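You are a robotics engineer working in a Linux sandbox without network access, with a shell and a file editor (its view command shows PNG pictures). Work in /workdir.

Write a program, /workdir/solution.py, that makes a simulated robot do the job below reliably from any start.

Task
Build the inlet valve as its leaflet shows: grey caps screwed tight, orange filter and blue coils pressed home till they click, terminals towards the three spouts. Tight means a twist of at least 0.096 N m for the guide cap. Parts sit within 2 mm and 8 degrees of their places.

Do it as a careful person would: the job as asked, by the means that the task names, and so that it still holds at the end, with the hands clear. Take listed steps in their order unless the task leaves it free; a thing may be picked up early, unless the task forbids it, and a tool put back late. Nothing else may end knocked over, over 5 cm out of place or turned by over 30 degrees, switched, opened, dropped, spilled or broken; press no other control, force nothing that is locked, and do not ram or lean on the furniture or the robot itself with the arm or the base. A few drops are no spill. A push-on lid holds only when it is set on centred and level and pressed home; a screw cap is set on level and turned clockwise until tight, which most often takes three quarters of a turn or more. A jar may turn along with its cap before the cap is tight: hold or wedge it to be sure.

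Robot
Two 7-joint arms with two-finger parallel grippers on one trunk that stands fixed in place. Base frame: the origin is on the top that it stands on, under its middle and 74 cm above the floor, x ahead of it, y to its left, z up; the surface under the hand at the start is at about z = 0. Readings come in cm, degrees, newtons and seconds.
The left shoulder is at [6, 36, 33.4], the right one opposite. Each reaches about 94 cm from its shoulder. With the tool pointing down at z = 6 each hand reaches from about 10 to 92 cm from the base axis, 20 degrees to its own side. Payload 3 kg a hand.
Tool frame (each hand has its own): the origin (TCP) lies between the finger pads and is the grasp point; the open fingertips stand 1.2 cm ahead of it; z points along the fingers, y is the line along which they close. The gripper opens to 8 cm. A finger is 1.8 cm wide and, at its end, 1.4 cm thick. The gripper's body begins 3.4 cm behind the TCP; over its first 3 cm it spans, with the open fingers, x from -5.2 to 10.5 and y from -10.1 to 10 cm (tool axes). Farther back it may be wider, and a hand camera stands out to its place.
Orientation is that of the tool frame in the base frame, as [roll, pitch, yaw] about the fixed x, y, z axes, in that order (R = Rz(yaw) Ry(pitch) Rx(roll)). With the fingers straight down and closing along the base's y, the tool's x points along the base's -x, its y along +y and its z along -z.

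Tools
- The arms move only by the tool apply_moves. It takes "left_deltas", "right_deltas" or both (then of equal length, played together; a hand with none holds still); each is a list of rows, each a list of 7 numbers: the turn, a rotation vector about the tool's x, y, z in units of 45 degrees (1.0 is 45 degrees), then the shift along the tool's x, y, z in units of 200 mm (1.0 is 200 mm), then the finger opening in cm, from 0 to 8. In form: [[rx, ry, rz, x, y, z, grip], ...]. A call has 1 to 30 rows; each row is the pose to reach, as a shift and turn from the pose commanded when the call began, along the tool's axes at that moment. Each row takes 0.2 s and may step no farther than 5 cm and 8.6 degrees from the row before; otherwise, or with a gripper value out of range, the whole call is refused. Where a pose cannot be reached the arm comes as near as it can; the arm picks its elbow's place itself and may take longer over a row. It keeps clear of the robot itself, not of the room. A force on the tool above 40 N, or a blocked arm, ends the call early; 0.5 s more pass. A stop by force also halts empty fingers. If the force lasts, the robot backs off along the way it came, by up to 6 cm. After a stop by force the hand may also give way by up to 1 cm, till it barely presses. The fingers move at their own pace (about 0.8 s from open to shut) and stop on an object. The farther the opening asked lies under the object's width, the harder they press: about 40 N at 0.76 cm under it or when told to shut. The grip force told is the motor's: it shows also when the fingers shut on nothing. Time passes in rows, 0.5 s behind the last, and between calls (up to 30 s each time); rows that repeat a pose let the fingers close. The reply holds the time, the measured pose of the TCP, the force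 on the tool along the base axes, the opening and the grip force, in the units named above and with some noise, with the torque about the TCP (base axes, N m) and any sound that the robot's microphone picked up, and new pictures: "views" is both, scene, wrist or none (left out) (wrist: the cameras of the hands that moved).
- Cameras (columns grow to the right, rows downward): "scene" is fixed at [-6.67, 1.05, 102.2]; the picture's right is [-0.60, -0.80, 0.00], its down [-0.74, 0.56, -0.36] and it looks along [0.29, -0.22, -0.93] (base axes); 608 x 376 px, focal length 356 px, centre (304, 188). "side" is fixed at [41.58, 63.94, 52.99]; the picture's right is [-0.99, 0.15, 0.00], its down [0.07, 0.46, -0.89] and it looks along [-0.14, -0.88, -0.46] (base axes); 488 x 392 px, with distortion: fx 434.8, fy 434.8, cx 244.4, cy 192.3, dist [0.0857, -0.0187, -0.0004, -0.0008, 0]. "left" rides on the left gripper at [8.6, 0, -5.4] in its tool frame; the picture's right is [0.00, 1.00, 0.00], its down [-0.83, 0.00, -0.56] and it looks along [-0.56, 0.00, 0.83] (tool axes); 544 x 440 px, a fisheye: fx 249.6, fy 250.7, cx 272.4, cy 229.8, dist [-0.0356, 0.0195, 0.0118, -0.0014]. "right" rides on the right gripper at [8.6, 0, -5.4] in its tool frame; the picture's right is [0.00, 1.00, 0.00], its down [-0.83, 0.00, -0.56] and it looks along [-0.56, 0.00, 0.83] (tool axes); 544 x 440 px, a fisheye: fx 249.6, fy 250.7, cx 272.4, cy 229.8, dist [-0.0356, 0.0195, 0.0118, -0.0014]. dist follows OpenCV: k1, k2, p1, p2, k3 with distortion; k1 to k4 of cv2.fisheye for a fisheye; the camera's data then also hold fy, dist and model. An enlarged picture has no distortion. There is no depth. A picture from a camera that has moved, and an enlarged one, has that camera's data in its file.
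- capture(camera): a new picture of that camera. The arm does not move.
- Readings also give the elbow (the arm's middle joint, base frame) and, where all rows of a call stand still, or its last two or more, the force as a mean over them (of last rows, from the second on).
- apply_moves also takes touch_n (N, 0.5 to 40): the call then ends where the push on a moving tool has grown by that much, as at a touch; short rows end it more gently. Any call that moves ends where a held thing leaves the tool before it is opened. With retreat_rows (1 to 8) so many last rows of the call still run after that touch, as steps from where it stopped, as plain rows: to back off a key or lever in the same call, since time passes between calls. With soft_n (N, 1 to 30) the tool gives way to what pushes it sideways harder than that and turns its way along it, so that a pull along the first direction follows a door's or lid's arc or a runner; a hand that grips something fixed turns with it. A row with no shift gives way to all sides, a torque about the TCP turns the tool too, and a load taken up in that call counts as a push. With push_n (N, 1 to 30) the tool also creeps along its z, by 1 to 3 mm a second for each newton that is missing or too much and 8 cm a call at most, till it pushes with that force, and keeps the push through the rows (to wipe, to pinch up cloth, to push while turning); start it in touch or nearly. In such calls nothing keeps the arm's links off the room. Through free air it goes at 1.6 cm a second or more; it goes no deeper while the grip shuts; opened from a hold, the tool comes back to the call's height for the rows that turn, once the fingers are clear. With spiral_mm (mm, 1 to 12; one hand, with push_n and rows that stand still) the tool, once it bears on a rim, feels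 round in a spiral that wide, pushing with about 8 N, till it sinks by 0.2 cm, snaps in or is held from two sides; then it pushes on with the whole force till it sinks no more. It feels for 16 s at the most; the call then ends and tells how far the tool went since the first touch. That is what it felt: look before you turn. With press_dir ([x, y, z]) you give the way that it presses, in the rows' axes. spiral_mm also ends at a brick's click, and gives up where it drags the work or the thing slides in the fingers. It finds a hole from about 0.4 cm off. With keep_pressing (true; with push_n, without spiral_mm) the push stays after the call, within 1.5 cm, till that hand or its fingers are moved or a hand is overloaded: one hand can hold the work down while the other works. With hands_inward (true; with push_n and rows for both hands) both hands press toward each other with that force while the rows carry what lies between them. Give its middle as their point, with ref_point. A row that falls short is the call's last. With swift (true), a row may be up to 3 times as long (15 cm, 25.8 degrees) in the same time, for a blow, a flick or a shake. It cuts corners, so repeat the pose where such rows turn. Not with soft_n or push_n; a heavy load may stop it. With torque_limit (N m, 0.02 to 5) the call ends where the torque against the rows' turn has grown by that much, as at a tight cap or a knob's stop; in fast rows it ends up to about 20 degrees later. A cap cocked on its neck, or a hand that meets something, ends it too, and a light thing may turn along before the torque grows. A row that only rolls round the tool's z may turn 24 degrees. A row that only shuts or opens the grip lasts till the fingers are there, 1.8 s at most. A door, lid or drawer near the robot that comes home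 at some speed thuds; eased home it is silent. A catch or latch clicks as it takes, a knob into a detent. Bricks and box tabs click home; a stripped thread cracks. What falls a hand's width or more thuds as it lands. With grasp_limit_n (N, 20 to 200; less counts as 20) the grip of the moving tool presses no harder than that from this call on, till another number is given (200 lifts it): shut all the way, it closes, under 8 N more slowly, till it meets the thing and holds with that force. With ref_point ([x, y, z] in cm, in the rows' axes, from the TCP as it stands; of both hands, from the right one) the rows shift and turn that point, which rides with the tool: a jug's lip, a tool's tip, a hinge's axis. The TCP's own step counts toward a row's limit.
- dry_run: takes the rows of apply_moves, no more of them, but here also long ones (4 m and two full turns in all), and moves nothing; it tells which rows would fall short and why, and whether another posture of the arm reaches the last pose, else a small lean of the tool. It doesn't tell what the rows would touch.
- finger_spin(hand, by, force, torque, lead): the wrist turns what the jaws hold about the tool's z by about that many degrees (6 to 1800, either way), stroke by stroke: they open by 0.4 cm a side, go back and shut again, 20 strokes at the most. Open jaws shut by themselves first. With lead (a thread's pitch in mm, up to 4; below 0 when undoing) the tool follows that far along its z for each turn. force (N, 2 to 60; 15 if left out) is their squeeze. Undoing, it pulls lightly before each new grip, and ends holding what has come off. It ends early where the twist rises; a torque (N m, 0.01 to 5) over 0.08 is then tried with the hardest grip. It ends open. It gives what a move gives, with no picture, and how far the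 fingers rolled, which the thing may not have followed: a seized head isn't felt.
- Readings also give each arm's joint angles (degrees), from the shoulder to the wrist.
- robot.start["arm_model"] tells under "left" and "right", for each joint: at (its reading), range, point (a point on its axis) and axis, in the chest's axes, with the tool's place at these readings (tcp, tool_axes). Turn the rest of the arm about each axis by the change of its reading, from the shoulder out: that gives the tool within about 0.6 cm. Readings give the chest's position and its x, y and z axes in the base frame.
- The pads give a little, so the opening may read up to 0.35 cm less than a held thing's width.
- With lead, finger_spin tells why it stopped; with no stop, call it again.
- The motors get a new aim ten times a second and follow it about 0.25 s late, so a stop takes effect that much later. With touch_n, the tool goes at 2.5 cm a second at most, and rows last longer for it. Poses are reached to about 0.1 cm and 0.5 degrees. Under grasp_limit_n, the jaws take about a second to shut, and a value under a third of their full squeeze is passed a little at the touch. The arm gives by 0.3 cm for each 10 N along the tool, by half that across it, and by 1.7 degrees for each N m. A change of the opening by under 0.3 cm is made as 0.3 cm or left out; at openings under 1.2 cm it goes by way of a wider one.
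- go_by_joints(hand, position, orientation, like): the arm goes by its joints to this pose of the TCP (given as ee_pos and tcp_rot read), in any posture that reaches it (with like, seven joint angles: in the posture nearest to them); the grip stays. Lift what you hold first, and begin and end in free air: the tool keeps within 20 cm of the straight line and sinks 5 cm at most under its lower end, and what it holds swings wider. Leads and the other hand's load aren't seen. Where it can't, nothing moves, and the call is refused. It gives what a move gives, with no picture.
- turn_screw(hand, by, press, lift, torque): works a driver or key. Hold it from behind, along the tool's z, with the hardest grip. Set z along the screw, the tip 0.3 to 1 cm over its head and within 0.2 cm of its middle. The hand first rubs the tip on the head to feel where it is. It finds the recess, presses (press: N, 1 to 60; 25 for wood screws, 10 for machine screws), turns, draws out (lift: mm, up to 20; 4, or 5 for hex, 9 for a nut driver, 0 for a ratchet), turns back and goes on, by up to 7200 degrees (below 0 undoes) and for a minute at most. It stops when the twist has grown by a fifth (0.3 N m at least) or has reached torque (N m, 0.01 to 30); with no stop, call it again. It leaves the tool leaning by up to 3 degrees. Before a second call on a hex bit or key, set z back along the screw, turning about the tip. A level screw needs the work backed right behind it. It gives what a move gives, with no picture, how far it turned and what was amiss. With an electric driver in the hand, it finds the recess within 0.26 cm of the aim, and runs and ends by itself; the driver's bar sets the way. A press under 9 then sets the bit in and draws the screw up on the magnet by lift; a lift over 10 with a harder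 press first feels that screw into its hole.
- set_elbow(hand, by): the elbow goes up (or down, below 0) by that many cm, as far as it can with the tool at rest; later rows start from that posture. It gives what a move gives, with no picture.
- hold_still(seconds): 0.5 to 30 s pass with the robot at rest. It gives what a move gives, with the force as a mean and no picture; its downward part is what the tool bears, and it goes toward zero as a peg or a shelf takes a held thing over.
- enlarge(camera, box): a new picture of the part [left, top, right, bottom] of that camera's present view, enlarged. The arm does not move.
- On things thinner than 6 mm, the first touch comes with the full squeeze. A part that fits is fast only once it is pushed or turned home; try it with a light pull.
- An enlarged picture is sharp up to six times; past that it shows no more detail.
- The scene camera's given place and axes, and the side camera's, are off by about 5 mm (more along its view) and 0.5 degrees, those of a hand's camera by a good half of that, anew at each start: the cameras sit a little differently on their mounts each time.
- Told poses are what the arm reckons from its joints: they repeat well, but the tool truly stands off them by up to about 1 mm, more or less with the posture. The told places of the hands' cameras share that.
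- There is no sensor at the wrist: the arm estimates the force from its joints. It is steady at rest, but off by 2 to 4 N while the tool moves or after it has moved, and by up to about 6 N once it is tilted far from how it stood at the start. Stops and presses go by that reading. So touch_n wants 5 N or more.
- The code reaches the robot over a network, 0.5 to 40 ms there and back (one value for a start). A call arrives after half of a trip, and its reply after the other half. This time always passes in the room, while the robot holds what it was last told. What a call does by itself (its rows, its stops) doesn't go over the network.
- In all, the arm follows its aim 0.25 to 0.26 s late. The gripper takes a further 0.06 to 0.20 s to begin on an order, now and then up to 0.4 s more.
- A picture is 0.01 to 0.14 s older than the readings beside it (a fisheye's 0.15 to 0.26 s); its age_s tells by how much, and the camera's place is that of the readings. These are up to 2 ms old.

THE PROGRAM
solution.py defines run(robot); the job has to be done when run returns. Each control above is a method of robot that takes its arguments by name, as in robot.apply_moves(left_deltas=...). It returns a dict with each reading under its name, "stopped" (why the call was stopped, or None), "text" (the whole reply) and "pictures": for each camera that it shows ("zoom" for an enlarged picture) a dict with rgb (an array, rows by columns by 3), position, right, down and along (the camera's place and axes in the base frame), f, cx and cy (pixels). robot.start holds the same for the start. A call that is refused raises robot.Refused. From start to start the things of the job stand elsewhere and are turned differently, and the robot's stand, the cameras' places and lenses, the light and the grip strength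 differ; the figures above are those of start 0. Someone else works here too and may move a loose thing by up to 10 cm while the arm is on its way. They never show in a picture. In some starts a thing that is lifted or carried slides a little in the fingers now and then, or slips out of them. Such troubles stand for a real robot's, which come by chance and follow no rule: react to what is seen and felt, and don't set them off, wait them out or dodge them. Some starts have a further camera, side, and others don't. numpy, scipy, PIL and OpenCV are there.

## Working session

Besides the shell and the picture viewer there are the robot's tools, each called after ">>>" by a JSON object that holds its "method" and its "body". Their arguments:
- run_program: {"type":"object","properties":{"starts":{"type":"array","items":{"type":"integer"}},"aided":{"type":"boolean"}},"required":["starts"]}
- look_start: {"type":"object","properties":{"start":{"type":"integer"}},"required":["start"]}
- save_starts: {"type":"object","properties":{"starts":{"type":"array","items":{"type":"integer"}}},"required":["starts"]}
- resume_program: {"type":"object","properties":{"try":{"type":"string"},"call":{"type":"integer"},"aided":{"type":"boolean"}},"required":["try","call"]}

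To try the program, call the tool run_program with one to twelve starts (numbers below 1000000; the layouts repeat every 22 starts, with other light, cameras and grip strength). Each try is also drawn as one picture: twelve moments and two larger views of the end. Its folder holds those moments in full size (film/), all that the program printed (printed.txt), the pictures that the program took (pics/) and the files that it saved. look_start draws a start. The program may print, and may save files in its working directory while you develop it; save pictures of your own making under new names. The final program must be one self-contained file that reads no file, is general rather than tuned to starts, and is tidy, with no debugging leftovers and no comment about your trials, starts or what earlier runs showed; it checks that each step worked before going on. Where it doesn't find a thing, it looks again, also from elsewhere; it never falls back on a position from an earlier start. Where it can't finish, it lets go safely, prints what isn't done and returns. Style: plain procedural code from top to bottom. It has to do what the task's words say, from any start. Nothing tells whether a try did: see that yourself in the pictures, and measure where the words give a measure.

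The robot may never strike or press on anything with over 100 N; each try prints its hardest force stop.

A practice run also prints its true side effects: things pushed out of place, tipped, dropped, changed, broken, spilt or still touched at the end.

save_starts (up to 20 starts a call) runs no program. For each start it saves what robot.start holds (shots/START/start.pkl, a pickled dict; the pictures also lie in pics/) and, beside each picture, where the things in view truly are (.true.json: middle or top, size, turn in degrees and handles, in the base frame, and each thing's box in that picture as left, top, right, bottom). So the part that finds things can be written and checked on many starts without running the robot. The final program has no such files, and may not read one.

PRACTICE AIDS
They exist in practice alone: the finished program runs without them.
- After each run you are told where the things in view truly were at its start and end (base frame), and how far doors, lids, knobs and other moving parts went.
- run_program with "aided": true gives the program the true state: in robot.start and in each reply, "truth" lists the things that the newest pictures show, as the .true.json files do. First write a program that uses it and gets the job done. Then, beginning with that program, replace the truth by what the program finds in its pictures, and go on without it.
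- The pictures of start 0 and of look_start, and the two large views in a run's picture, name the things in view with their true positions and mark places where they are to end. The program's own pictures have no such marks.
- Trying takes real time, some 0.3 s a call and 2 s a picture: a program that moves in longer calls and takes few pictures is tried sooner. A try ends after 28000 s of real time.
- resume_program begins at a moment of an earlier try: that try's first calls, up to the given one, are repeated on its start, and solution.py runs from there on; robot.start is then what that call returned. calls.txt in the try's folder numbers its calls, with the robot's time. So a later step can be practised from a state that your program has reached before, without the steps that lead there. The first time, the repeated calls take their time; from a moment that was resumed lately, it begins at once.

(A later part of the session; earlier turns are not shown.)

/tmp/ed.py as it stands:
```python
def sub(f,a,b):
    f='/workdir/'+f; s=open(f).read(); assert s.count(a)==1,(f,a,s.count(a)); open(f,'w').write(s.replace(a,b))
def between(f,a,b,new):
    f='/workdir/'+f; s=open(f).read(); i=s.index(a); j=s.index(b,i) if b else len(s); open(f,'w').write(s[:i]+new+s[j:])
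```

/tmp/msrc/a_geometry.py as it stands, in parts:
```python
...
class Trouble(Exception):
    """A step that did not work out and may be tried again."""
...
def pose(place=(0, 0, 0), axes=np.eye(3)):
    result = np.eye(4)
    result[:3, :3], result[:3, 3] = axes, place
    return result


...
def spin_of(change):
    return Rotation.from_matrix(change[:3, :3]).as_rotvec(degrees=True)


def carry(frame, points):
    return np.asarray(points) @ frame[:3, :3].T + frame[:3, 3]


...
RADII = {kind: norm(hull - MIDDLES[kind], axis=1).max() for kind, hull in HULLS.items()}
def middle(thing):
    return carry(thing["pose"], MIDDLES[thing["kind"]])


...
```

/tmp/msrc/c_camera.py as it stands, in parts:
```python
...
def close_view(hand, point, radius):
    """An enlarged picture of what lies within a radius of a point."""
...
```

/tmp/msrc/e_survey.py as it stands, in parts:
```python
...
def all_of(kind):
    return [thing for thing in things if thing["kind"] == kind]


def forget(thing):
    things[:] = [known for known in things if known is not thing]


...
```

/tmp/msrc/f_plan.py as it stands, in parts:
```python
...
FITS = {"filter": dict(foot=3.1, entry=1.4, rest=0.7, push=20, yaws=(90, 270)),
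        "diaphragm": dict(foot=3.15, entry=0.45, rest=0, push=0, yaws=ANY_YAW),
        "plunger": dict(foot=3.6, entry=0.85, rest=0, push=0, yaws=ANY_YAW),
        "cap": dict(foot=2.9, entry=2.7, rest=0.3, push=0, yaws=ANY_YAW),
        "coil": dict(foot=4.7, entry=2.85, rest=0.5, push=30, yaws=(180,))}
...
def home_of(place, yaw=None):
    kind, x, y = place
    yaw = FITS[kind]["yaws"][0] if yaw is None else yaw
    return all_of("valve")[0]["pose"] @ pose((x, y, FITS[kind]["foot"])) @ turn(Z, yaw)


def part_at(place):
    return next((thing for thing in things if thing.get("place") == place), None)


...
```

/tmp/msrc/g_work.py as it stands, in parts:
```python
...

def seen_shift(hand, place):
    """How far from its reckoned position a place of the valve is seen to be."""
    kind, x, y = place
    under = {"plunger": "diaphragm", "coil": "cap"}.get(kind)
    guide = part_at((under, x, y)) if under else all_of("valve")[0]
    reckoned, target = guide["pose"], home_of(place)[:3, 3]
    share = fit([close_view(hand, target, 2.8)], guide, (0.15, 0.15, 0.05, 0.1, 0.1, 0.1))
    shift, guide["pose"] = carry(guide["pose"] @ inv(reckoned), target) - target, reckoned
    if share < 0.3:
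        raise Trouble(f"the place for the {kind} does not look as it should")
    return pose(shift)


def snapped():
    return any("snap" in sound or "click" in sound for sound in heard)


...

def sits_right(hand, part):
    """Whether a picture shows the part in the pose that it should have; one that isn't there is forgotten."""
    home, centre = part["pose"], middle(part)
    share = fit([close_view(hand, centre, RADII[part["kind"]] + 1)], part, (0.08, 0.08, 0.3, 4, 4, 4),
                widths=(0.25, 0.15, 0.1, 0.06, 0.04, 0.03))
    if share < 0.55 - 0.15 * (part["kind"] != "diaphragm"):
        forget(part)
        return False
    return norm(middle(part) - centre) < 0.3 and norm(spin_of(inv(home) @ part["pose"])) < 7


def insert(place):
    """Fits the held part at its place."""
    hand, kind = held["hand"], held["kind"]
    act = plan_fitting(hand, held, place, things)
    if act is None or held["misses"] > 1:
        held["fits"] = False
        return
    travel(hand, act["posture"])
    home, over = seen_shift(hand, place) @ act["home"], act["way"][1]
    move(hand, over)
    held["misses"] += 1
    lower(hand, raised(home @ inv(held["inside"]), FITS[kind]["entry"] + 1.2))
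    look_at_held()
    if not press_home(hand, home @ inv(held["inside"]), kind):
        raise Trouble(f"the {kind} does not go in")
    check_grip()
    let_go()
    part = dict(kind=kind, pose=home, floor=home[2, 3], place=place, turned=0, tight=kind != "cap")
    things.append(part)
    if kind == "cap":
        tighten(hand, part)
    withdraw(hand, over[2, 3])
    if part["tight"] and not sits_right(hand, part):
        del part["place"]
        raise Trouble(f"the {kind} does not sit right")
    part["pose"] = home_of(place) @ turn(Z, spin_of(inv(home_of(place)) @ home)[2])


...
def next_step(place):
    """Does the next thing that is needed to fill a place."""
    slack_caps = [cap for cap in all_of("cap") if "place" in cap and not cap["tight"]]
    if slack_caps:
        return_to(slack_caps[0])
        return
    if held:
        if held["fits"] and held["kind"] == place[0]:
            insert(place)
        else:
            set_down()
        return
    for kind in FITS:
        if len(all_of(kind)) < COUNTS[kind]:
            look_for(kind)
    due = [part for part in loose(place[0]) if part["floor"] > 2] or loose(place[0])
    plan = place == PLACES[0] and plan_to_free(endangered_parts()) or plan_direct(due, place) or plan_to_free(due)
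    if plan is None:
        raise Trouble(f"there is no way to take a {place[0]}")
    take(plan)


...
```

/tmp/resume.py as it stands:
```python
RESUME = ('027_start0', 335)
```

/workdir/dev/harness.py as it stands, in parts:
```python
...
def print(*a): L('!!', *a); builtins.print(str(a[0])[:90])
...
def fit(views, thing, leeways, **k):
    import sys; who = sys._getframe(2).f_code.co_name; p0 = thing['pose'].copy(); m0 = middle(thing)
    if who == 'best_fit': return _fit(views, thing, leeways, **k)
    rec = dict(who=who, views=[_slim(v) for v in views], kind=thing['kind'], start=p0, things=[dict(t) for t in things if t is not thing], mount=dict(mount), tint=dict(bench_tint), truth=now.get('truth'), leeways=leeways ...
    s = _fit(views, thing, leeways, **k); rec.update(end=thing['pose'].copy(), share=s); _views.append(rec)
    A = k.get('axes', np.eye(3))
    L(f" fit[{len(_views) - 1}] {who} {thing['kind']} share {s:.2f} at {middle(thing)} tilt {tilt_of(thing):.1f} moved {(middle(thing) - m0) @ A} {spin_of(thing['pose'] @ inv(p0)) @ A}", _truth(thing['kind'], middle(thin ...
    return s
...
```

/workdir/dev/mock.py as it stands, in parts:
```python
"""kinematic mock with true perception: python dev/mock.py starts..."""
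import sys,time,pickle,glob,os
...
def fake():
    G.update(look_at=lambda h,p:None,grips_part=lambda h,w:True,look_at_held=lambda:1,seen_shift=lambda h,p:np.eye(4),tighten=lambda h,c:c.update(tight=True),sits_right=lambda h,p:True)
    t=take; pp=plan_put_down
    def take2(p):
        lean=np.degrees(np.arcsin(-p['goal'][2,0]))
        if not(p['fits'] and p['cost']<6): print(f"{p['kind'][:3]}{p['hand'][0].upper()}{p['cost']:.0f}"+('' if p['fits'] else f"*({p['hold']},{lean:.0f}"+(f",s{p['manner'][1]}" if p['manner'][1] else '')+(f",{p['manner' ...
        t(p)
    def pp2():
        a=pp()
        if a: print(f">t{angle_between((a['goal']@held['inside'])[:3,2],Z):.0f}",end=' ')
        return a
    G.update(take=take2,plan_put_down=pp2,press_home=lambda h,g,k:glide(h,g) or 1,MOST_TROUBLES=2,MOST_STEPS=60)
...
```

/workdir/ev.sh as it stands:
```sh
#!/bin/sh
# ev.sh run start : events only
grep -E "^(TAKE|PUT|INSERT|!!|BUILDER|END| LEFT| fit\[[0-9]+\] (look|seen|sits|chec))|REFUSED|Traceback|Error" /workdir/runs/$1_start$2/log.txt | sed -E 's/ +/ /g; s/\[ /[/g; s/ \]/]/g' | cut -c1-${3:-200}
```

```bash
cd /workdir && python - <<'EOF'
exec(open('/workdir/dev/ed.py').read())
between('src/g_work.py','def seen_shift(','def snapped','''def check_fitted(hand, part):
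    """Looks whether a fitted part is in the pose that it should have; one that has snapped in is surely there."""
    kind, home, centre = part["kind"], part["pose"], middle(part)
    share = fit([close_view(hand, centre, RADII[kind] + 1)], part, (0.08, 0.08, 0.3, 4, 4, 4),
                widths=(0.25, 0.15, 0.1, 0.06, 0.04, 0.03))
    if share < (0.55 if kind == "diaphragm" else 0.4) and not FITS[kind]["push"]:
        forget(part)
        raise Trouble(f"a {kind} is not at its place")
    if share > 0.55 and (norm(middle(part) - centre) > 0.3 or norm(spin_of(inv(home) @ part["pose"])) > 7):
        del part["place"]
        raise Trouble(f"a {kind} does not sit right")
    part["pose"] = home


def seen_shift(hand, place):
    """How far from its reckoned position a place of the valve is seen to be; what belongs under it is checked."""
    kind, x, y = place
    under = part_at(({"plunger": "diaphragm", "cap": "plunger", "coil": "cap"}.get(kind), x, y))
    if kind in ("plunger", "cap") and not part_at(place):
        check_fitted(hand, under)
    guide = under if kind in ("plunger", "coil") else all_of("valve")[0]
    reckoned, target = guide["pose"], home_of(place)[:3, 3]
    share = fit([close_view(hand, target, 2.8)], guide, (0.15, 0.15, 0.05, 0.1, 0.1, 0.1))
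    shift, guide["pose"] = carry(guide["pose"] @ inv(reckoned), target) - target, reckoned
    if share < 0.3:
        raise Trouble(f"the place for the {kind} does not look as it should")
    return pose(shift)


''')
between('src/g_work.py','def sits_right(','def insert(','')
between('src/g_work.py','''    if part["tight"] and not sits_right''','''    part["pose"] = home_of(place) @''','''    if kind != "cap":
        check_fitted(hand, part)
''')
sub('src/g_work.py','''    if plan is None:
        raise Trouble''','''    if plan is None:
        for part in due:
            forget(part)
        raise Trouble''')
s=open('dev/mock.py').read()
s=s.replace("sits_right=lambda h,p:True","check_fitted=lambda h,p:True,look_for=lambda k:sys.exit(print('LOST',k))")
open('dev/mock.py','w').write(s)
s=open('ev.sh').read()
open('ev.sh','w').write(s)
EOF
sed -n '/^def insert/,/^# ---/p' src/g_work.py; ./mk.sh dev/harness.py
```

```text
def insert(place):
    """Fits the held part at its place."""
    hand, kind = held["hand"], held["kind"]
    act = plan_fitting(hand, held, place, things)
    if act is None or held["misses"] > 1:
        held["fits"] = False
        return
    travel(hand, act["posture"])
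    home, over = seen_shift(hand, place) @ act["home"], act["way"][1]
    move(hand, over)
    held["misses"] += 1
    lower(hand, raised(home @ inv(held["inside"]), FITS[kind]["entry"] + 1.2))
    look_at_held()
    if not press_home(hand, home @ inv(held["inside"]), kind):
        raise Trouble(f"the {kind} does not go in")
    check_grip()
    let_go()
    part = dict(kind=kind, pose=home, floor=home[2, 3], place=place, turned=0, tight=kind != "cap")
    things.append(part)
    if kind == "cap":
        tighten(hand, part)
    withdraw(hand, over[2, 3])
    if kind != "cap":
        check_fitted(hand, part)
    part["pose"] = home_of(place) @ turn(Z, spin_of(inv(home_of(place)) @ home)[2])


# ---------------------------------------------------------------- the job
```

>>> {"method": "run_program", "body": {"starts": [0,1,2,3,5,6,7,9,10,13,16,17], "aided": true}}

```text
start 0: the program ran to its end; ended at 295 s after 87 calls; force stops 0; side effects: none; picture: runs/033_start0/film.png
truly, at the start (base frame, cm): valve diaphragm middle [20.8, 10.5, 0.7], turned 129.0 degrees; valve plunger middle [20.3, 4.0, 1.9], turned 90.0 degrees; valve diaphragm middle [14.2, -17.5, 0.7], turned -150.0 degrees; valve plunger middle [24.5, 4.0, 1.9], turned 90.0 degrees; valve diaphragm middle [21.3, -3.0, 0.7], turned -49.0 degrees; valve plunger middle [28.7, 4.0, 1.9], turned 90.0 degrees; guide cap middle [36.0, -17.1, 1.3], turned 77.0 degrees; valve coil middle [38.2, -33.8, 1.4], turned -114.0 degrees; guide cap middle [29.8, -36.8, 1.3], turned -108.0 degrees; valve coil middle [12.3, -25.2, 1.4], turned -136.0 degrees; guide cap middle [36.9, -27.1, 1.3], turned 175.0 degrees; valve coil middle [27.6, -47.3, 1.4], turned -175.0 degrees; inlet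 filter middle [31.6, 13.0, 1.4], turned -97.0 degrees; valve leaflet middle [56.2, -19.1, 13.3], turned -85.0 degrees; blue plug middle [27.4, 16.8, 3.1], turned 90.0 degrees; brown plug middle [23.6, 16.8, 3.1], turned 90.0 degrees
truly, at the end (base frame, cm): valve diaphragm middle [20.8, 10.5, 0.7], turned 129.0 degrees; valve plunger middle [20.3, 4.0, 1.9], turned 90.0 degrees; valve diaphragm middle [14.2, -17.5, 0.7], turned -150.0 degrees; valve plunger middle [24.5, 4.0, 1.9], turned 90.0 degrees; valve diaphragm middle [21.3, -3.0, 0.7], turned -49.0 degrees; valve plunger middle [28.7, 4.0, 1.9], turned 90.0 degrees; guide cap middle [36.0, -17.1, 1.3], turned 77.0 degrees; valve coil middle [38.2, -33.8, 1.4], turned -114.0 degrees; guide cap middle [29.8, -36.8, 1.3], turned -108.0 degrees; valve coil middle [12.3, -25.2, 1.4], turned -136.0 degrees; guide cap middle [36.9, -27.1, 1.3], turned 175.0 degrees; valve coil middle [27.6, -47.3, 1.4], turned -175.0 degrees; inlet filter middle [31.6, 13.0, 1.4], turned -97.0 degrees
apply_moves was refused: 8.5 is not a number from 0 to 8
apply_moves was refused: 8.5 is not a number from 0 to 8
apply_moves was refused: 8.5 is not a number from 0 to 8
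apply_moves was refused: 8.5 is not a number from 0 to 8
apply_moves was refused: 8.5 is not a number from 0 to 8
apply_moves was refused: 8.5 is not a number from 0 to 8
apply_moves was refused: 8.5 is not a number from 0 to 8
apply_moves was refused: 8.5 is not a number from 0 to 8
apply_moves was refused: 8.5 is not a number from 0 to 8
apply_moves was refused: 8.5 is not a number from 0 to 8
apply_moves was refused: 8.5 is not a number from 0 to 8
Not fitted: filter, diaphragm, diaphragm, diaphragm, plunger, plunger, plunger, cap, cap,

start 1: the program ran to its end; ended at 305 s after 95 calls; force stops 0; side effects: none; picture: runs/033_start1/film.png
truly, at the start (base frame, cm): valve diaphragm middle [44.0, -41.8, 0.7], turned -115.0 degrees; valve plunger middle [25.3, -21.0, 1.9], turned 90.0 degrees; valve diaphragm middle [16.9, -17.3, 0.7], turned -147.0 degrees; valve plunger middle [29.5, -21.0, 1.9], turned 90.0 degrees; valve diaphragm middle [13.8, -55.1, 0.7], turned 12.0 degrees; valve plunger middle [33.7, -21.0, 1.9], turned 90.0 degrees; guide cap middle [24.4, -61.2, 1.3], turned 20.0 degrees; valve coil middle [19.2, -36.8, 1.4], turned 160.0 degrees; guide cap middle [49.7, -70.1, 1.3], turned -14.0 degrees; valve coil middle [18.2, -69.5, 1.4], turned 121.0 degrees; guide cap middle [44.5, -50.2, 1.3], turned -79.0 degrees; valve coil middle [37.0, -69.1, 1.4], turned 157.0 degrees; inlet filter middle [46.2, -16.5, 1.4], turned 130.0 degrees; valve leaflet middle [62.1, -34.7, 13.3], turned -93.0 degrees; blue plug middle [32.4, -8.2, 3.1], turned 90.0 degrees; brown plug middle [28.6, -8.2, 3.1], turned 90.0 degrees
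truly, at the end (base frame, cm): valve diaphragm middle [44.0, -41.8, 0.7], turned -115.0 degrees; valve plunger middle [25.3, -21.0, 1.9], turned 90.0 degrees; valve diaphragm middle [16.9, -17.3, 0.7], turned -147.0 degrees; valve plunger middle [29.5, -21.0, 1.9], turned 90.0 degrees; valve diaphragm middle [13.8, -55.1, 0.7], turned 12.0 degrees; valve plunger middle [33.7, -21.0, 1.9], turned 90.0 degrees; guide cap middle [24.4, -61.2, 1.3], turned 20.0 degrees; valve coil middle [19.2, -36.8, 1.4], turned 160.0 degrees; guide cap middle [49.7, -70.1, 1.3], turned -14.0 degrees; valve coil middle [18.2, -69.5, 1.4], turned 121.0 degrees; guide cap middle [44.5, -50.2, 1.3], turned -79.0 degrees; valve coil middle [37.0, -69.1, 1.4], turned 157.0 degrees; inlet filter middle [46.2, -16.5, 1.4], turned 130.0 degrees
apply_moves was refused: 8.5 is not a number from 0 to 8
apply_moves was refused: 8.5 is not a number from 0 to 8
apply_moves was refused: 8.5 is not a number from 0 to 8
apply_moves was refused: 8.5 is not a number from 0 to 8
apply_moves was refused: 8.5 is not a number from 0 to 8
apply_moves was refused: 8.5 is not a number from 0 to 8
apply_moves was refused: 8.5 is not a number from 0 to 8
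apply_moves was refused: 8.5 is not a number from 0 to 8
apply_moves was refused: 8.5 is not a number from 0 to 8
apply_moves was refused: 8.5 is not a number from 0 to 8
apply_moves was refused: 8.5 is not a number from 0 to 8
Not fitted: filter, diaphragm, diaphragm, diaphragm, plunger, plunger, plunger, cap, cap,

start 2: the program ran to its end; ended at 1388 s after 862 calls; force stops 0; side effects: none; picture: runs/033_start2/film.png
truly, at the start (base frame, cm): valve diaphragm middle [42.5, -7.0, 0.7], turned -13.0 degrees; valve plunger middle [25.3, -1.0, 1.9], turned 90.0 degrees; valve diaphragm middle [46.6, 3.0, 0.7], turned 71.0 degrees; valve plunger middle [29.5, -1.0, 1.9], turned 90.0 degrees; valve diaphragm middle [20.2, -10.2, 0.7], turned 145.0 degrees; valve plunger middle [33.7, -1.0, 1.9], turned 90.0 degrees; guide cap middle [36.8, -47.5, 1.3], turned -3.0 degrees; valve coil middle [21.9, -35.0, 1.4], turned -127.0 degrees; guide cap middle [12.4, -49.4, 1.3], turned -149.0 degrees; valve coil middle [32.7, -41.0, 1.4], turned 22.0 degrees; guide cap middle [15.7, -18.4, 1.3], turned 118.0 degrees; valve coil middle [45.3, -32.9, 1.4], turned 91.0 degrees; inlet filter middle [46.3, -16.4, 1.4], turned 97.0 degrees; valve leaflet middle [61.4, -25.5, 13.3], turned -92.0 degrees; blue plug middle [32.4, 11.8, 3.1], turned 90.0 degrees; brown plug middle [28.6, 11.8, 3.1], turned 90.0 degrees
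truly, at the end (base frame, cm): valve diaphragm middle [31.0, -18.3, 3.8], turned -94.0 degrees; valve plunger middle [43.1, -2.0, 1.6], turned -60.0 degrees; valve diaphragm middle [31.0, -28.7, 3.8], turned 20.0 degrees; valve plunger middle [30.9, -23.5, 5.2], turned 1.0 degrees; valve diaphragm middle [31.0, -23.5, 3.8], turned 73.0 degrees; valve plunger middle [31.0, -18.3, 5.2], turned 15.0 degrees; guide cap middle [36.8, -47.5, 1.3], turned -3.0 degrees; valve coil middle [15.0, -2.1, 1.4], turned -90.0 degrees; guide cap middle [53.8, 3.4, 1.3], turned -2.0 degrees; valve coil middle [32.7, -41.0, 1.4], turned 22.0 degrees; guide cap middle [15.7, -18.4, 1.3], turned 118.0 degrees; valve coil middle [45.3, -32.9, 1.4], turned 91.0 degrees; inlet filter middle [36.6, -23.5, 4.5], turned 89.0 degrees
a diaphragm does not sit right
a diaphragm does not sit right
a diaphragm does not sit right
a diaphragm does not sit right
a diaphragm does not sit right
a diaphragm does not sit right
the diaphragm does not go in
a diaphragm does not sit right
a diaphragm does not sit right
a diaphragm does not sit right
a diaphragm does not sit right
Not fitted: diaphragm, plunger, cap, cap, cap, coil, coil, coil

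start 3: the program ran to its end; ended at 338 s after 96 calls; force stops 0; side effects: none; picture: runs/033_start3/film.png
truly, at the start (base frame, cm): valve diaphragm middle [15.9, -17.7, 0.7], turned -50.0 degrees; valve plunger middle [25.3, -11.0, 1.9], turned 90.0 degrees; valve diaphragm middle [41.3, -10.4, 0.7], turned -78.0 degrees; valve plunger middle [29.5, -11.0, 1.9], turned 90.0 degrees; valve diaphragm middle [18.7, -32.9, 0.7], turned -56.0 degrees; valve plunger middle [33.7, -11.0, 1.9], turned 90.0 degrees; guide cap middle [47.4, -61.8, 1.3], turned 16.0 degrees; valve coil middle [44.5, -38.7, 1.4], turned 76.0 degrees; guide cap middle [43.4, -27.9, 1.3], turned 124.0 degrees; valve coil middle [25.6, -57.2, 1.4], turned -63.0 degrees; guide cap middle [17.5, -42.9, 1.3], turned -83.0 degrees; valve coil middle [44.0, -52.3, 1.4], turned -7.0 degrees; inlet filter middle [41.3, -16.5, 1.4], turned 71.0 degrees; valve leaflet middle [61.1, -32.5, 13.3], turned -95.0 degrees; blue plug middle [32.4, 1.8, 3.1], turned 90.0 degrees; brown plug middle [28.6, 1.8, 3.1], turned 90.0 degrees
truly, at the end (base frame, cm): valve diaphragm middle [15.9, -17.7, 0.7], turned -50.0 degrees; valve plunger middle [25.3, -11.0, 1.9], turned 90.0 degrees; valve diaphragm middle [41.3, -10.4, 0.7], turned -78.0 degrees; valve plunger middle [29.5, -11.0, 1.9], turned 90.0 degrees; valve diaphragm middle [18.7, -32.9, 0.7], turned -56.0 degrees; valve plunger middle [33.7, -11.0, 1.9], turned 90.0 degrees; guide cap middle [47.4, -61.8, 1.3], turned 16.0 degrees; valve coil middle [44.5, -38.7, 1.4], turned 76.0 degrees; guide cap middle [43.4, -27.9, 1.3], turned 124.0 degrees; valve coil middle [25.6, -57.2, 1.4], turned -63.0 degrees; guide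 cap middle [17.5, -42.9, 1.3], turned -83.0 degrees; valve coil middle [44.0, -52.3, 1.4], turned -7.0 degrees; inlet filter middle [41.3, -16.5, 1.4], turned 71.0 degrees
apply_moves was refused: 8.5 is not a number from 0 to 8
apply_moves was refused: 8.5 is not a number from 0 to 8
apply_moves was refused: 8.5 is not a number from 0 to 8
apply_moves was refused: 8.5 is not a number from 0 to 8
apply_moves was refused: 8.5 is not a number from 0 to 8
apply_moves was refused: 8.5 is not a number from 0 to 8
apply_moves was refused: 8.5 is not a number from 0 to 8
apply_moves was refused: 8.5 is not a number from 0 to 8
apply_moves was refused: 8.5 is not a number from 0 to 8
apply_moves was refused: 8.5 is not a number from 0 to 8
apply_moves was refused: 8.5 is not a number from 0 to 8
Not fitted: filter, diaphragm, diaphragm, diaphragm, plunger, plunger, plunger, cap, cap,

start 5: the program ran to its end; ended at 513 s after 238 calls; force stops 0; side effects: none; picture: runs/033_start5/film.png
truly, at the start (base frame, cm): valve diaphragm middle [10.8, -19.8, 0.7], turned 148.0 degrees; valve plunger middle [25.3, -11.0, 1.9], turned 90.0 degrees; valve diaphragm middle [36.1, -17.5, 0.7], turned -95.0 degrees; valve plunger middle [29.5, -11.0, 1.9], turned 90.0 degrees; valve diaphragm middle [20.4, -20.7, 0.7], turned -141.0 degrees; valve plunger middle [33.7, -11.0, 1.9], turned 90.0 degrees; guide cap middle [28.3, -46.9, 1.3], turned -53.0 degrees; valve coil middle [18.0, -38.8, 1.4], turned 129.0 degrees; guide cap middle [45.7, -57.1, 1.3], turned 22.0 degrees; valve coil middle [20.8, -62.9, 1.4], turned -69.0 degrees; guide cap middle [30.4, -52.1, 1.3], turned 19.0 degrees; valve coil middle [56.5, -61.0, 1.4], turned 82.0 degrees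; inlet filter middle [36.3, -52.4, 1.4], turned 92.0 degrees; valve leaflet middle [57.8, -29.6, 13.3], turned -84.0 degrees; blue plug middle [32.4, 1.8, 3.1], turned 90.0 degrees; brown plug middle [28.6, 1.8, 3.1], turned 90.0 degrees
truly, at the end (base frame, cm): valve diaphragm middle [10.8, -19.8, 0.7], turned 148.0 degrees; valve plunger middle [25.3, -11.0, 1.9], turned 90.0 degrees; valve diaphragm middle [36.1, -17.5, 0.7], turned -95.0 degrees; valve plunger middle [29.5, -11.0, 1.9], turned 90.0 degrees; valve diaphragm middle [20.4, -20.7, 0.7], turned -141.0 degrees; valve plunger middle [33.7, -11.0, 1.9], turned 90.0 degrees; guide cap middle [28.3, -46.9, 1.3], turned -53.0 degrees; valve coil middle [18.0, -38.8, 1.4], turned 129.0 degrees; guide cap middle [45.7, -57.1, 1.3], turned 22.0 degrees; valve coil middle [19.1, -6.2, 1.4], turned -150.0 degrees; guide cap middle [30.4, -52.1, 1.3], turned 19.0 degrees; valve coil middle [56.5, -61.0, 1.4], turned 82.0 degrees; inlet filter middle [36.3, -52.4, 1.4], turned 92.0 degrees
the right arm finds no way to the posture planned
the right hand does not get to where it should
the right hand does not get to where it should
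the right hand does not get to where it should
the right hand does not get to where it should
the right hand does not get to where it should
the right hand does not get to where it should
the right hand does not get to where it should
the right hand does not get to where it should
the right hand does not get to where it should
the right hand does not get to where it should
Not fitted: filter, diaphragm, diaphragm, diaphragm, plunger, plunger, plunger, cap, cap,

start 6: the program ran to its end; ended at 1437 s after 862 calls; force stops 1, the hardest at 40 N; side effects: none; picture: runs/033_start6/film.png
truly, at the start (base frame, cm): valve diaphragm middle [22.5, -39.1, 0.7], turned 104.0 degrees; valve plunger middle [25.3, -16.0, 1.9], turned 90.0 degrees; valve diaphragm middle [41.6, -49.4, 0.7], turned -18.0 degrees; valve plunger middle [29.5, -16.0, 1.9], turned 90.0 degrees; valve diaphragm middle [12.7, -19.0, 0.7], turned -123.0 degrees; valve plunger middle [33.7, -16.0, 1.9], turned 90.0 degrees; guide cap middle [41.7, -55.1, 1.3], turned 5.0 degrees; valve coil middle [30.3, -53.5, 1.4], turned -101.0 degrees; guide cap middle [43.6, -30.9, 1.3], turned -154.0 degrees; valve coil middle [7.2, -62.7, 1.4], turned 115.0 degrees; guide cap middle [47.1, -41.9, 1.3], turned -158.0 degrees; valve coil middle [27.4, -67.1, 1.4], turned -177.0 degrees; inlet filter middle [41.1, -16.6, 1.4], turned -51.0 degrees; valve leaflet middle [62.5, -40.8, 13.3], turned -89.0 degrees; blue plug middle [32.4, -3.2, 3.1], turned 90.0 degrees; brown plug middle [28.6, -3.2, 3.1], turned 90.0 degrees
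truly, at the end (base frame, cm): valve diaphragm middle [31.0, -43.7, 3.8], turned 145.0 degrees; valve plunger middle [31.1, -43.7, 5.2], turned 44.0 degrees; valve diaphragm middle [31.0, -38.5, 3.8], turned -92.0 degrees; valve plunger middle [31.1, -33.3, 5.2], turned -115.0 degrees; valve diaphragm middle [31.1, -33.3, 3.8], turned -91.0 degrees; valve plunger middle [31.0, -38.5, 5.2], turned -76.0 degrees; guide cap middle [31.0, -43.7, 5.3], turned -2.0 degrees; valve coil middle [30.3, -33.3, 6.3], turned -90.0 degrees; guide cap middle [31.0, -33.3, 5.3], turned 63.0 degrees; valve coil middle [30.3, -43.7, 6.1], turned -90.0 degrees; guide cap middle [31.0, -38.5, 5.3], turned -111.0 degrees; valve coil middle [30.3, -38.5, 6.3], turned -90.0 degrees; inlet filter middle [36.6, -38.5, 4.5], turned -91.0 degrees
the right arm finds no way to the posture planned
the right arm finds no way to the posture planned
the right arm finds no way to the posture planned
The valve is built.

start 7: the program ran to its end; ended at 334 s after 228 calls; force stops 0; side effects: none; picture: runs/033_start7/film.png
truly, at the start (base frame, cm): valve diaphragm middle [45.8, -38.7, 0.7], turned 65.0 degrees; valve plunger middle [25.3, -21.0, 1.9], turned 90.0 degrees; valve diaphragm middle [41.0, -26.0, 0.7], turned -144.0 degrees; valve plunger middle [29.5, -21.0, 1.9], turned 90.0 degrees; valve diaphragm middle [46.6, -28.4, 0.7], turned 2.0 degrees; valve plunger middle [33.7, -21.0, 1.9], turned 90.0 degrees; guide cap middle [44.4, -50.1, 1.3], turned 19.0 degrees; valve coil middle [23.6, -48.0, 1.4], turned 114.0 degrees; guide cap middle [16.3, -55.6, 1.3], turned -156.0 degrees; valve coil middle [25.2, -59.6, 1.4], turned -31.0 degrees;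 guide cap middle [34.2, -62.4, 1.3], turned 8.0 degrees; valve coil middle [17.1, -45.3, 1.4], turned -87.0 degrees; inlet filter middle [11.5, -21.1, 1.4], turned 40.0 degrees; blue plug middle [32.4, -8.2, 3.1], turned 90.0 degrees; brown plug middle [28.6, -8.2, 3.1], turned 90.0 degrees; valve leaflet middle [60.3, -42.2, 13.3], turned -87.0 degrees
truly, at the end (base frame, cm): valve diaphragm middle [45.8, -38.7, 0.7], turned 65.0 degrees; valve plunger middle [25.3, -21.0, 1.9], turned 90.0 degrees; valve diaphragm middle [41.0, -26.0, 0.7], turned -144.0 degrees; valve plunger middle [29.5, -21.0, 1.9], turned 90.0 degrees; valve diaphragm middle [46.6, -28.4, 0.7], turned 2.0 degrees; valve plunger middle [33.7, -21.0, 1.9], turned 90.0 degrees; guide cap middle [44.4, -50.1, 1.3], turned 19.0 degrees; valve coil middle [23.6, -48.0, 1.4], turned 114.0 degrees; guide cap middle [16.3, -55.6, 1.3], turned -156.0 degrees; valve coil middle [25.2, -59.6, 1.4], turned -31.0 degrees; guide cap middle [34.2, -62.4, 1.3], turned 8.0 degrees; valve coil middle [45.1, -64.1, 1.4], turned 59.0 degrees; inlet filter middle [43.1, -16.1, 1.4], turned 120.0 degrees
the right arm finds no way to the posture planned
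the right hand does not get to where it should
the right hand does not get to where it should
the right hand does not get to where it should
the right hand does not get to where it should
the right hand does not get to where it should
the right hand does not get to where it should
the right hand does not get to where it should
the right hand does not get to where it should
the right hand does not get to where it should
the right hand does not get to where it should
Not fitted: filter, diaphragm, diaphragm, diaphragm, plunger, plunger, plunger, cap, cap,

start 9: the program ran to its end; ended at 89 s after 56 calls; force stops 0; side effects: none; picture: runs/033_start9/film.png
truly, at the start (base frame, cm): valve diaphragm middle [21.3, -14.7, 0.7], turned -152.0 degrees; valve plunger middle [25.3, -1.0, 1.9], turned 90.0 degrees; valve diaphragm middle [44.2, -16.4, 0.7], turned -57.0 degrees; valve plunger middle [29.5, -1.0, 1.9], turned 90.0 degrees; valve diaphragm middle [40.2, -1.4, 0.7], turned 119.0 degrees; valve plunger middle [33.7, -1.0, 1.9], turned 90.0 degrees; guide cap middle [29.9, -9.0, 1.3], turned 59.0 degrees; valve coil middle [26.9, -54.0, 1.4], turned -121.0 degrees; guide cap middle [43.0, -40.6, 1.3], turned -89.0 degrees; valve coil middle [13.9, -21.9, 1.4], turned 175.0 degrees; guide cap middle [32.0, -42.6, 1.3], turned 34.0 degrees; valve coil middle [17.8, -35.1, 1.4], turned -95.0 degrees; inlet filter middle [18.0, -3.6, 1.4], turned -47.0 degrees; valve leaflet middle [60.7, -14.1, 13.3], turned -93.0 degrees; blue plug middle [32.4, 11.8, 3.1], turned 90.0 degrees; brown plug middle [28.6, 11.8, 3.1], turned 90.0 degrees
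truly, at the end (base frame, cm): valve diaphragm middle [21.3, -14.7, 0.7], turned -152.0 degrees; valve plunger middle [25.3, -1.0, 1.9], turned 90.0 degrees; valve diaphragm middle [44.2, -16.4, 0.7], turned -57.0 degrees; valve plunger middle [29.5, -1.0, 1.9], turned 90.0 degrees; valve diaphragm middle [40.2, -1.4, 0.7], turned 119.0 degrees; valve plunger middle [33.7, -1.0, 1.9], turned 90.0 degrees; guide cap middle [29.9, -9.0, 1.3], turned 59.0 degrees; valve coil middle [26.9, -54.0, 1.4], turned -121.0 degrees; guide cap middle [43.0, -40.6, 1.3], turned -89.0 degrees; valve coil middle [13.9, -21.9, 1.4], turned 175.0 degrees; guide cap middle [32.0, -42.6, 1.3], turned 34.0 degrees; valve coil middle [17.8, -35.1, 1.4], turned -95.0 degrees; inlet filter middle [18.0, -3.6, 1.4], turned -47.0 degrees
the right arm was stopped (right hand): the arm was blocked (forearm on something outside)
Not fitted: filter, diaphragm, diaphragm, diaphragm, plunger, plunger, plunger, cap, cap,

start 10: the program ran to its end; ended at 325 s after 95 calls; force stops 0; side effects: none; picture: runs/033_start10/film.png
truly, at the start (base frame, cm): valve diaphragm middle [40.7, -20.8, 0.7], turned -103.0 degrees; valve plunger middle [25.3, -21.0, 1.9], turned 90.0 degrees; valve diaphragm middle [20.9, -44.2, 0.7], turned 174.0 degrees; valve plunger middle [29.5, -21.0, 1.9], turned 90.0 degrees; valve diaphragm middle [11.7, -47.7, 0.7], turned -55.0 degrees; valve plunger middle [33.7, -21.0, 1.9], turned 90.0 degrees; guide cap middle [9.3, -58.6, 1.3], turned 108.0 degrees; valve coil middle [23.0, -56.0, 1.4], turned -159.0 degrees; guide cap middle [44.8, -43.9, 1.3], turned -170.0 degrees; valve coil middle [31.4, -27.8, 1.4], turned -82.0 degrees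; guide cap middle [41.8, -63.2, 1.3], turned 170.0 degrees; valve coil middle [26.3, -63.5, 1.4], turned -3.0 degrees; inlet filter middle [20.6, -27.1, 1.4], turned 100.0 degrees; blue plug middle [32.4, -8.2, 3.1], turned 90.0 degrees; brown plug middle [28.6, -8.2, 3.1], turned 90.0 degrees; green plug middle [24.8, -8.2, 3.1], turned 90.0 degrees
truly, at the end (base frame, cm): valve diaphragm middle [40.7, -20.8, 0.7], turned -103.0 degrees; valve plunger middle [25.3, -21.0, 1.9], turned 90.0 degrees; valve diaphragm middle [20.9, -44.2, 0.7], turned 174.0 degrees; valve plunger middle [29.5, -21.0, 1.9], turned 90.0 degrees; valve diaphragm middle [11.7, -47.7, 0.7], turned -55.0 degrees; valve plunger middle [33.7, -21.0, 1.9], turned 90.0 degrees; guide cap middle [9.3, -58.6, 1.3], turned 108.0 degrees; valve coil middle [23.0, -56.0, 1.4], turned -159.0 degrees; guide cap middle [44.8, -43.9, 1.3], turned -170.0 degrees; valve coil middle [31.4, -27.8, 1.4], turned -82.0 degrees; guide cap middle [41.8, -63.2, 1.3], turned 170.0 degrees; valve coil middle [26.3, -63.5, 1.4], turned -3.0 degrees; inlet filter middle [20.6, -27.1, 1.4], turned 100.0 degrees
apply_moves was refused: 8.5 is not a number from 0 to 8
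apply_moves was refused: 8.5 is not a number from 0 to 8
apply_moves was refused: 8.5 is not a number from 0 to 8
apply_moves was refused: 8.5 is not a number from 0 to 8
apply_moves was refused: 8.5 is not a number from 0 to 8
apply_moves was refused: 8.5 is not a number from 0 to 8
apply_moves was refused: 8.5 is not a number from 0 to 8
apply_moves was refused: 8.5 is not a number from 0 to 8
apply_moves was refused: 8.5 is not a number from 0 to 8
apply_moves was refused: 8.5 is not a number from 0 to 8
apply_moves was refused: 8.5 is not a number from 0 to 8
Not fitted: filter, diaphragm, diaphragm, diaphragm, plunger, plunger, plunger, cap, cap,

start 13: the program ran to its end; ended at 441 s after 119 calls; force stops 0; side effects: none; picture: runs/033_start13/film.png
truly, at the start (base frame, cm): valve diaphragm middle [22.0, -32.1, 0.7], turned -48.0 degrees; valve plunger middle [25.3, -1.0, 1.9], turned 90.0 degrees; valve diaphragm middle [15.5, -16.0, 0.7], turned -54.0 degrees; valve plunger middle [29.5, -1.0, 1.9], turned 90.0 degrees; valve diaphragm middle [28.4, 6.9, 0.7], turned -179.0 degrees; valve plunger middle [33.7, -1.0, 1.9], turned 90.0 degrees; guide cap middle [8.5, -24.2, 1.3], turned -102.0 degrees; valve coil middle [18.2, -51.3, 1.4], turned -11.0 degrees; guide cap middle [17.4, -41.6, 1.3], turned 77.0 degrees; valve coil middle [45.6, -35.9, 1.4], turned -170.0 degrees; guide cap middle [39.8, -47.2, 1.3], turned 45.0 degrees; valve coil middle [25.3, -40.0, 1.4], turned 108.0 degrees; inlet filter middle [20.9, -23.9, 1.4], turned -141.0 degrees; valve leaflet middle [61.0, -27.7, 13.3], turned -90.0 degrees; blue plug middle [32.4, 11.8, 3.1], turned 90.0 degrees; brown plug middle [28.6, 11.8, 3.1], turned 90.0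 degrees
truly, at the end (base frame, cm): valve diaphragm middle [22.0, -32.1, 0.7], turned -48.0 degrees; valve plunger middle [25.3, -1.0, 1.9], turned 90.0 degrees; valve diaphragm middle [15.5, -16.0, 0.7], turned -54.0 degrees; valve plunger middle [29.5, -1.0, 1.9], turned 90.0 degrees; valve diaphragm middle [28.4, 6.9, 0.7], turned -179.0 degrees; valve plunger middle [33.7, -1.0, 1.9], turned 90.0 degrees; guide cap middle [8.5, -24.2, 1.3], turned -102.0 degrees; valve coil middle [44.9, 0.0, 1.4], turned 58.0 degrees; guide cap middle [17.4, -41.6, 1.3], turned 77.0 degrees; valve coil middle [45.6, -35.9, 1.4], turned -170.0 degrees; guide cap middle [39.8, -47.2, 1.3], turned 45.0 degrees; valve coil middle [25.3, -40.0, 1.4], turned 108.0 degrees; inlet filter middle [20.9, -23.9, 1.4], turned -141.0 degrees
apply_moves was refused: 8.5 is not a number from 0 to 8
apply_moves was refused: 8.5 is not a number from 0 to 8
apply_moves was refused: 8.5 is not a number from 0 to 8
apply_moves was refused: 8.5 is not a number from 0 to 8
apply_moves was refused: 8.5 is not a number from 0 to 8
apply_moves was refused: 8.5 is not a number from 0 to 8
apply_moves was refused: 8.5 is not a number from 0 to 8
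apply_moves was refused: 8.5 is not a number from 0 to 8
apply_moves was refused: 8.5 is not a number from 0 to 8
apply_moves was refused: 8.5 is not a number from 0 to 8
apply_moves was refused: 8.5 is not a number from 0 to 8
Not fitted: filter, diaphragm, diaphragm, diaphragm, plunger, plunger, plunger, cap, cap,

start 16: the program ran to its end; ended at 398 s after 103 calls; force stops 0; side effects: none; picture: runs/033_start16/film.png
truly, at the start (base frame, cm): valve diaphragm middle [31.6, -26.8, 0.7], turned -140.0 degrees; valve plunger middle [25.3, -21.0, 1.9], turned 90.0 degrees; valve diaphragm middle [43.0, -42.8, 0.7], turned -175.0 degrees; valve plunger middle [29.5, -21.0, 1.9], turned 90.0 degrees; valve diaphragm middle [39.4, -29.3, 0.7], turned 29.0 degrees; valve plunger middle [33.7, -21.0, 1.9], turned 90.0 degrees; guide cap middle [43.7, -69.0, 1.3], turned -136.0 degrees; valve coil middle [31.0, -66.9, 1.4], turned 21.0 degrees; guide cap middle [44.6, -49.9, 1.3], turned -28.0 degrees; valve coil middle [15.7, -51.7, 1.4], turned -133.0 degrees; guide cap middle [18.5, -37.8, 1.3], turned 62.0 degrees; valve coil middle [35.3, -59.7, 1.4], turned -146.0 degrees; inlet filter middle [44.1, -21.8, 1.4], turned -124.0 degrees; valve leaflet middle [60.0, -37.8, 13.3], turned -94.0 degrees; blue plug middle [32.4, -8.2, 3.1], turned 90.0 degrees; brown plug middle [28.6, -8.2, 3.1], turned 90.0 degrees
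truly, at the end (base frame, cm): valve diaphragm middle [31.6, -26.8, 0.7], turned -140.0 degrees; valve plunger middle [25.3, -21.0, 1.9], turned 90.0 degrees; valve diaphragm middle [43.0, -42.8, 0.7], turned -175.0 degrees; valve plunger middle [29.5, -21.0, 1.9], turned 90.0 degrees; valve diaphragm middle [39.4, -29.3, 0.7], turned 29.0 degrees; valve plunger middle [33.7, -21.0, 1.9], turned 90.0 degrees; guide cap middle [43.7, -69.0, 1.3], turned -136.0 degrees; valve coil middle [31.0, -66.9, 1.4], turned 21.0 degrees; guide cap middle [44.6, -49.9, 1.3], turned -28.0 degrees; valve coil middle [15.7, -51.7, 1.4], turned -133.0 degrees; guide cap middle [18.5, -37.8, 1.3], turned 62.0 degrees; valve coil middle [35.3, -59.7, 1.4], turned -146.0 degrees; inlet filter middle [44.1, -21.8, 1.4], turned -124.0 degrees
apply_moves was refused: 8.5 is not a number from 0 to 8
apply_moves was refused: 8.5 is not a number from 0 to 8
apply_moves was refused: 8.5 is not a number from 0 to 8
apply_moves was refused: 8.5 is not a number from 0 to 8
apply_moves was refused: 8.5 is not a number from 0 to 8
apply_moves was refused: 8.5 is not a number from 0 to 8
apply_moves was refused: 8.5 is not a number from 0 to 8
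apply_moves was refused: 8.5 is not a number from 0 to 8
apply_moves was refused: 8.5 is not a number from 0 to 8
apply_moves was refused: 8.5 is not a number from 0 to 8
apply_moves was refused: 8.5 is not a number from 0 to 8
Not fitted: filter, diaphragm, diaphragm, diaphragm, plunger, plunger, plunger, cap, cap,

start 17: the program ran to its end; ended at 297 s after 90 calls; force stops 0; side effects: none; picture: runs/033_start17/film.png
truly, at the start (base frame, cm): valve diaphragm middle [39.2, -12.9, 0.7], turned 43.0 degrees; valve plunger middle [20.3, 4.0, 1.9], turned 90.0 degrees; valve diaphragm middle [33.8, 9.5, 0.7], turned -94.0 degrees; valve plunger middle [24.5, 4.0, 1.9], turned 90.0 degrees; valve diaphragm middle [17.9, -33.9, 0.7], turned -82.0 degrees; valve plunger middle [28.7, 4.0, 1.9], turned 90.0 degrees; guide cap middle [18.4, -10.1, 1.3], turned -47.0 degrees; valve coil middle [24.3, -37.5, 1.4], turned -46.0 degrees; guide cap middle [36.8, -45.7, 1.3], turned 104.0 degrees; valve coil middle [46.5, -42.4, 1.4], turned -134.0 degrees; guide cap middle [32.5, -37.6, 1.3], turned -60.0 degrees; valve coil middle [5.6, -15.2, 1.4], turned 171.0 degrees; inlet filter middle [25.4, -1.3, 1.4], turned -110.0 degrees; valve leaflet middle [55.2, -14.2, 13.3], turned -88.0 degrees; blue plug middle [27.4, 16.8, 3.1], turned 90.0 degrees
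truly, at the end (base frame, cm): valve diaphragm middle [39.2, -12.9, 0.7], turned 43.0 degrees; valve plunger middle [20.3, 4.0, 1.9], turned 90.0 degrees; valve diaphragm middle [33.8, 9.5, 0.7], turned -94.0 degrees; valve plunger middle [24.5, 4.0, 1.9], turned 90.0 degrees; valve diaphragm middle [17.9, -33.9, 0.7], turned -82.0 degrees; valve plunger middle [28.7, 4.0, 1.9], turned 90.0 degrees; guide cap middle [18.4, -10.1, 1.3], turned -47.0 degrees; valve coil middle [24.3, -37.5, 1.4], turned -46.0 degrees; guide cap middle [36.8, -45.7, 1.3], turned 104.0 degrees; valve coil middle [46.5, -42.4, 1.4], turned -134.0 degrees; guide cap middle [32.5, -37.6, 1.3], turned -60.0 degrees; valve coil middle [5.6, -15.2, 1.4], turned 171.0 degrees; inlet filter middle [25.4, -1.3, 1.4], turned -110.0 degrees
apply_moves was refused: 8.5 is not a number from 0 to 8
apply_moves was refused: 8.5 is not a number from 0 to 8
apply_moves was refused: 8.5 is not a number from 0 to 8
apply_moves was refused: 8.5 is not a number from 0 to 8
apply_moves was refused: 8.5 is not a number from 0 to 8
apply_moves was refused: 8.5 is not a number from 0 to 8
apply_moves was refused: 8.5 is not a number from 0 to 8
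apply_moves was refused: 8.5 is not a number from 0 to 8
apply_moves was refused: 8.5 is not a number from 0 to 8
apply_moves was refused: 8.5 is not a number from 0 to 8
apply_moves was refused: 8.5 is not a number from 0 to 8
Not fitted: filter, diaphragm, diaphragm, diaphragm, plunger, plunger, plunger, cap, cap,
```

```bash
cd /workdir; wc -l src/*; ls; ls dev; cat ev.sh lg.sh mk.sh rs.sh
```

```text
  332 src/a_geometry.py
  341 src/b_motion.py
   57 src/c_camera.py
  254 src/d_vision.py
  168 src/e_survey.py
  262 src/f_plan.py
  366 src/g_work.py
 1780 total
c1.py
dev
e.py
ev.sh
kin.py
lg.sh
m1.py
m2.py
m3.py
m4.py
m5.py
meas.py
mk.sh
mont.py
pics
rs.sh
runs
shots
show.sh
solution.py
sph.py
src
start0
t1.py
t2.py
t3.py
t4.py
t5.py
t6.py
t7.py
t8.py
t9.py
tools.py
v
xlib.py
collect.py
diag.py
dry.py
ed.py
fl.py
hard.py
harness.py
layouts.pkl
legs.py
lib.py
maps.py
mk2.sh
mock.py
mock0.py
mounts.pkl
mounts2.pkl
slides.py
st.py
stock0.pkl
stock1.pkl
stock10.pkl
stock11.pkl
stock12.pkl
stock13.pkl
stock14.pkl
stock15.pkl
stock2.pkl
stock3.pkl
stock4.pkl
stock5.pkl
stock6.pkl
stock7.pkl
stock8.pkl
stock9.pkl
why.py
x1.py
x2.py
#!/bin/sh
# ev.sh run start : events only
grep -E "^(TAKE|PUT|INSERT|!!|BUILDER|END| LEFT| fit\[[0-9]+\] (look|seen|sits|chec))|REFUSED|Traceback|Error" /workdir/runs/$1_start$2/log.txt | sed -E 's/ +/ /g; s/\[ /[/g; s/ \]/]/g' | cut -c1-${3:-200}
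#!/bin/sh
# lg.sh run start from to : log lines between call numbers, without the survey's searches
awk -v a=$3 -v b=$4 '{ if (match($0, /^  #[0-9]+/)) n = substr($0, 4, RLENGTH - 3) + 0; if (n >= a && n <= b && $0 !~ /^ search find/) print }' /workdir/runs/$1_start$2/log.txt | sed -E 's/ +/ /g; s/\[ /[/g; s/ \]/]/g' | cut -c1-${5:-230}
#!/bin/sh
cd /workdir; cat src/*.py "$@" > solution.py; python -m pyflakes solution.py 2>/dev/null | grep -v "redefinition" | head; python -c "import ast;ast.parse(open('/workdir/solution.py').read())"
#!/bin/sh
# rs.sh folder call : solution.py that resumes with the saved state
echo "RESUME = ('$1', $2)" > /tmp/resume.py; /workdir/mk.sh /workdir/dev/harness.py /tmp/resume.py
```

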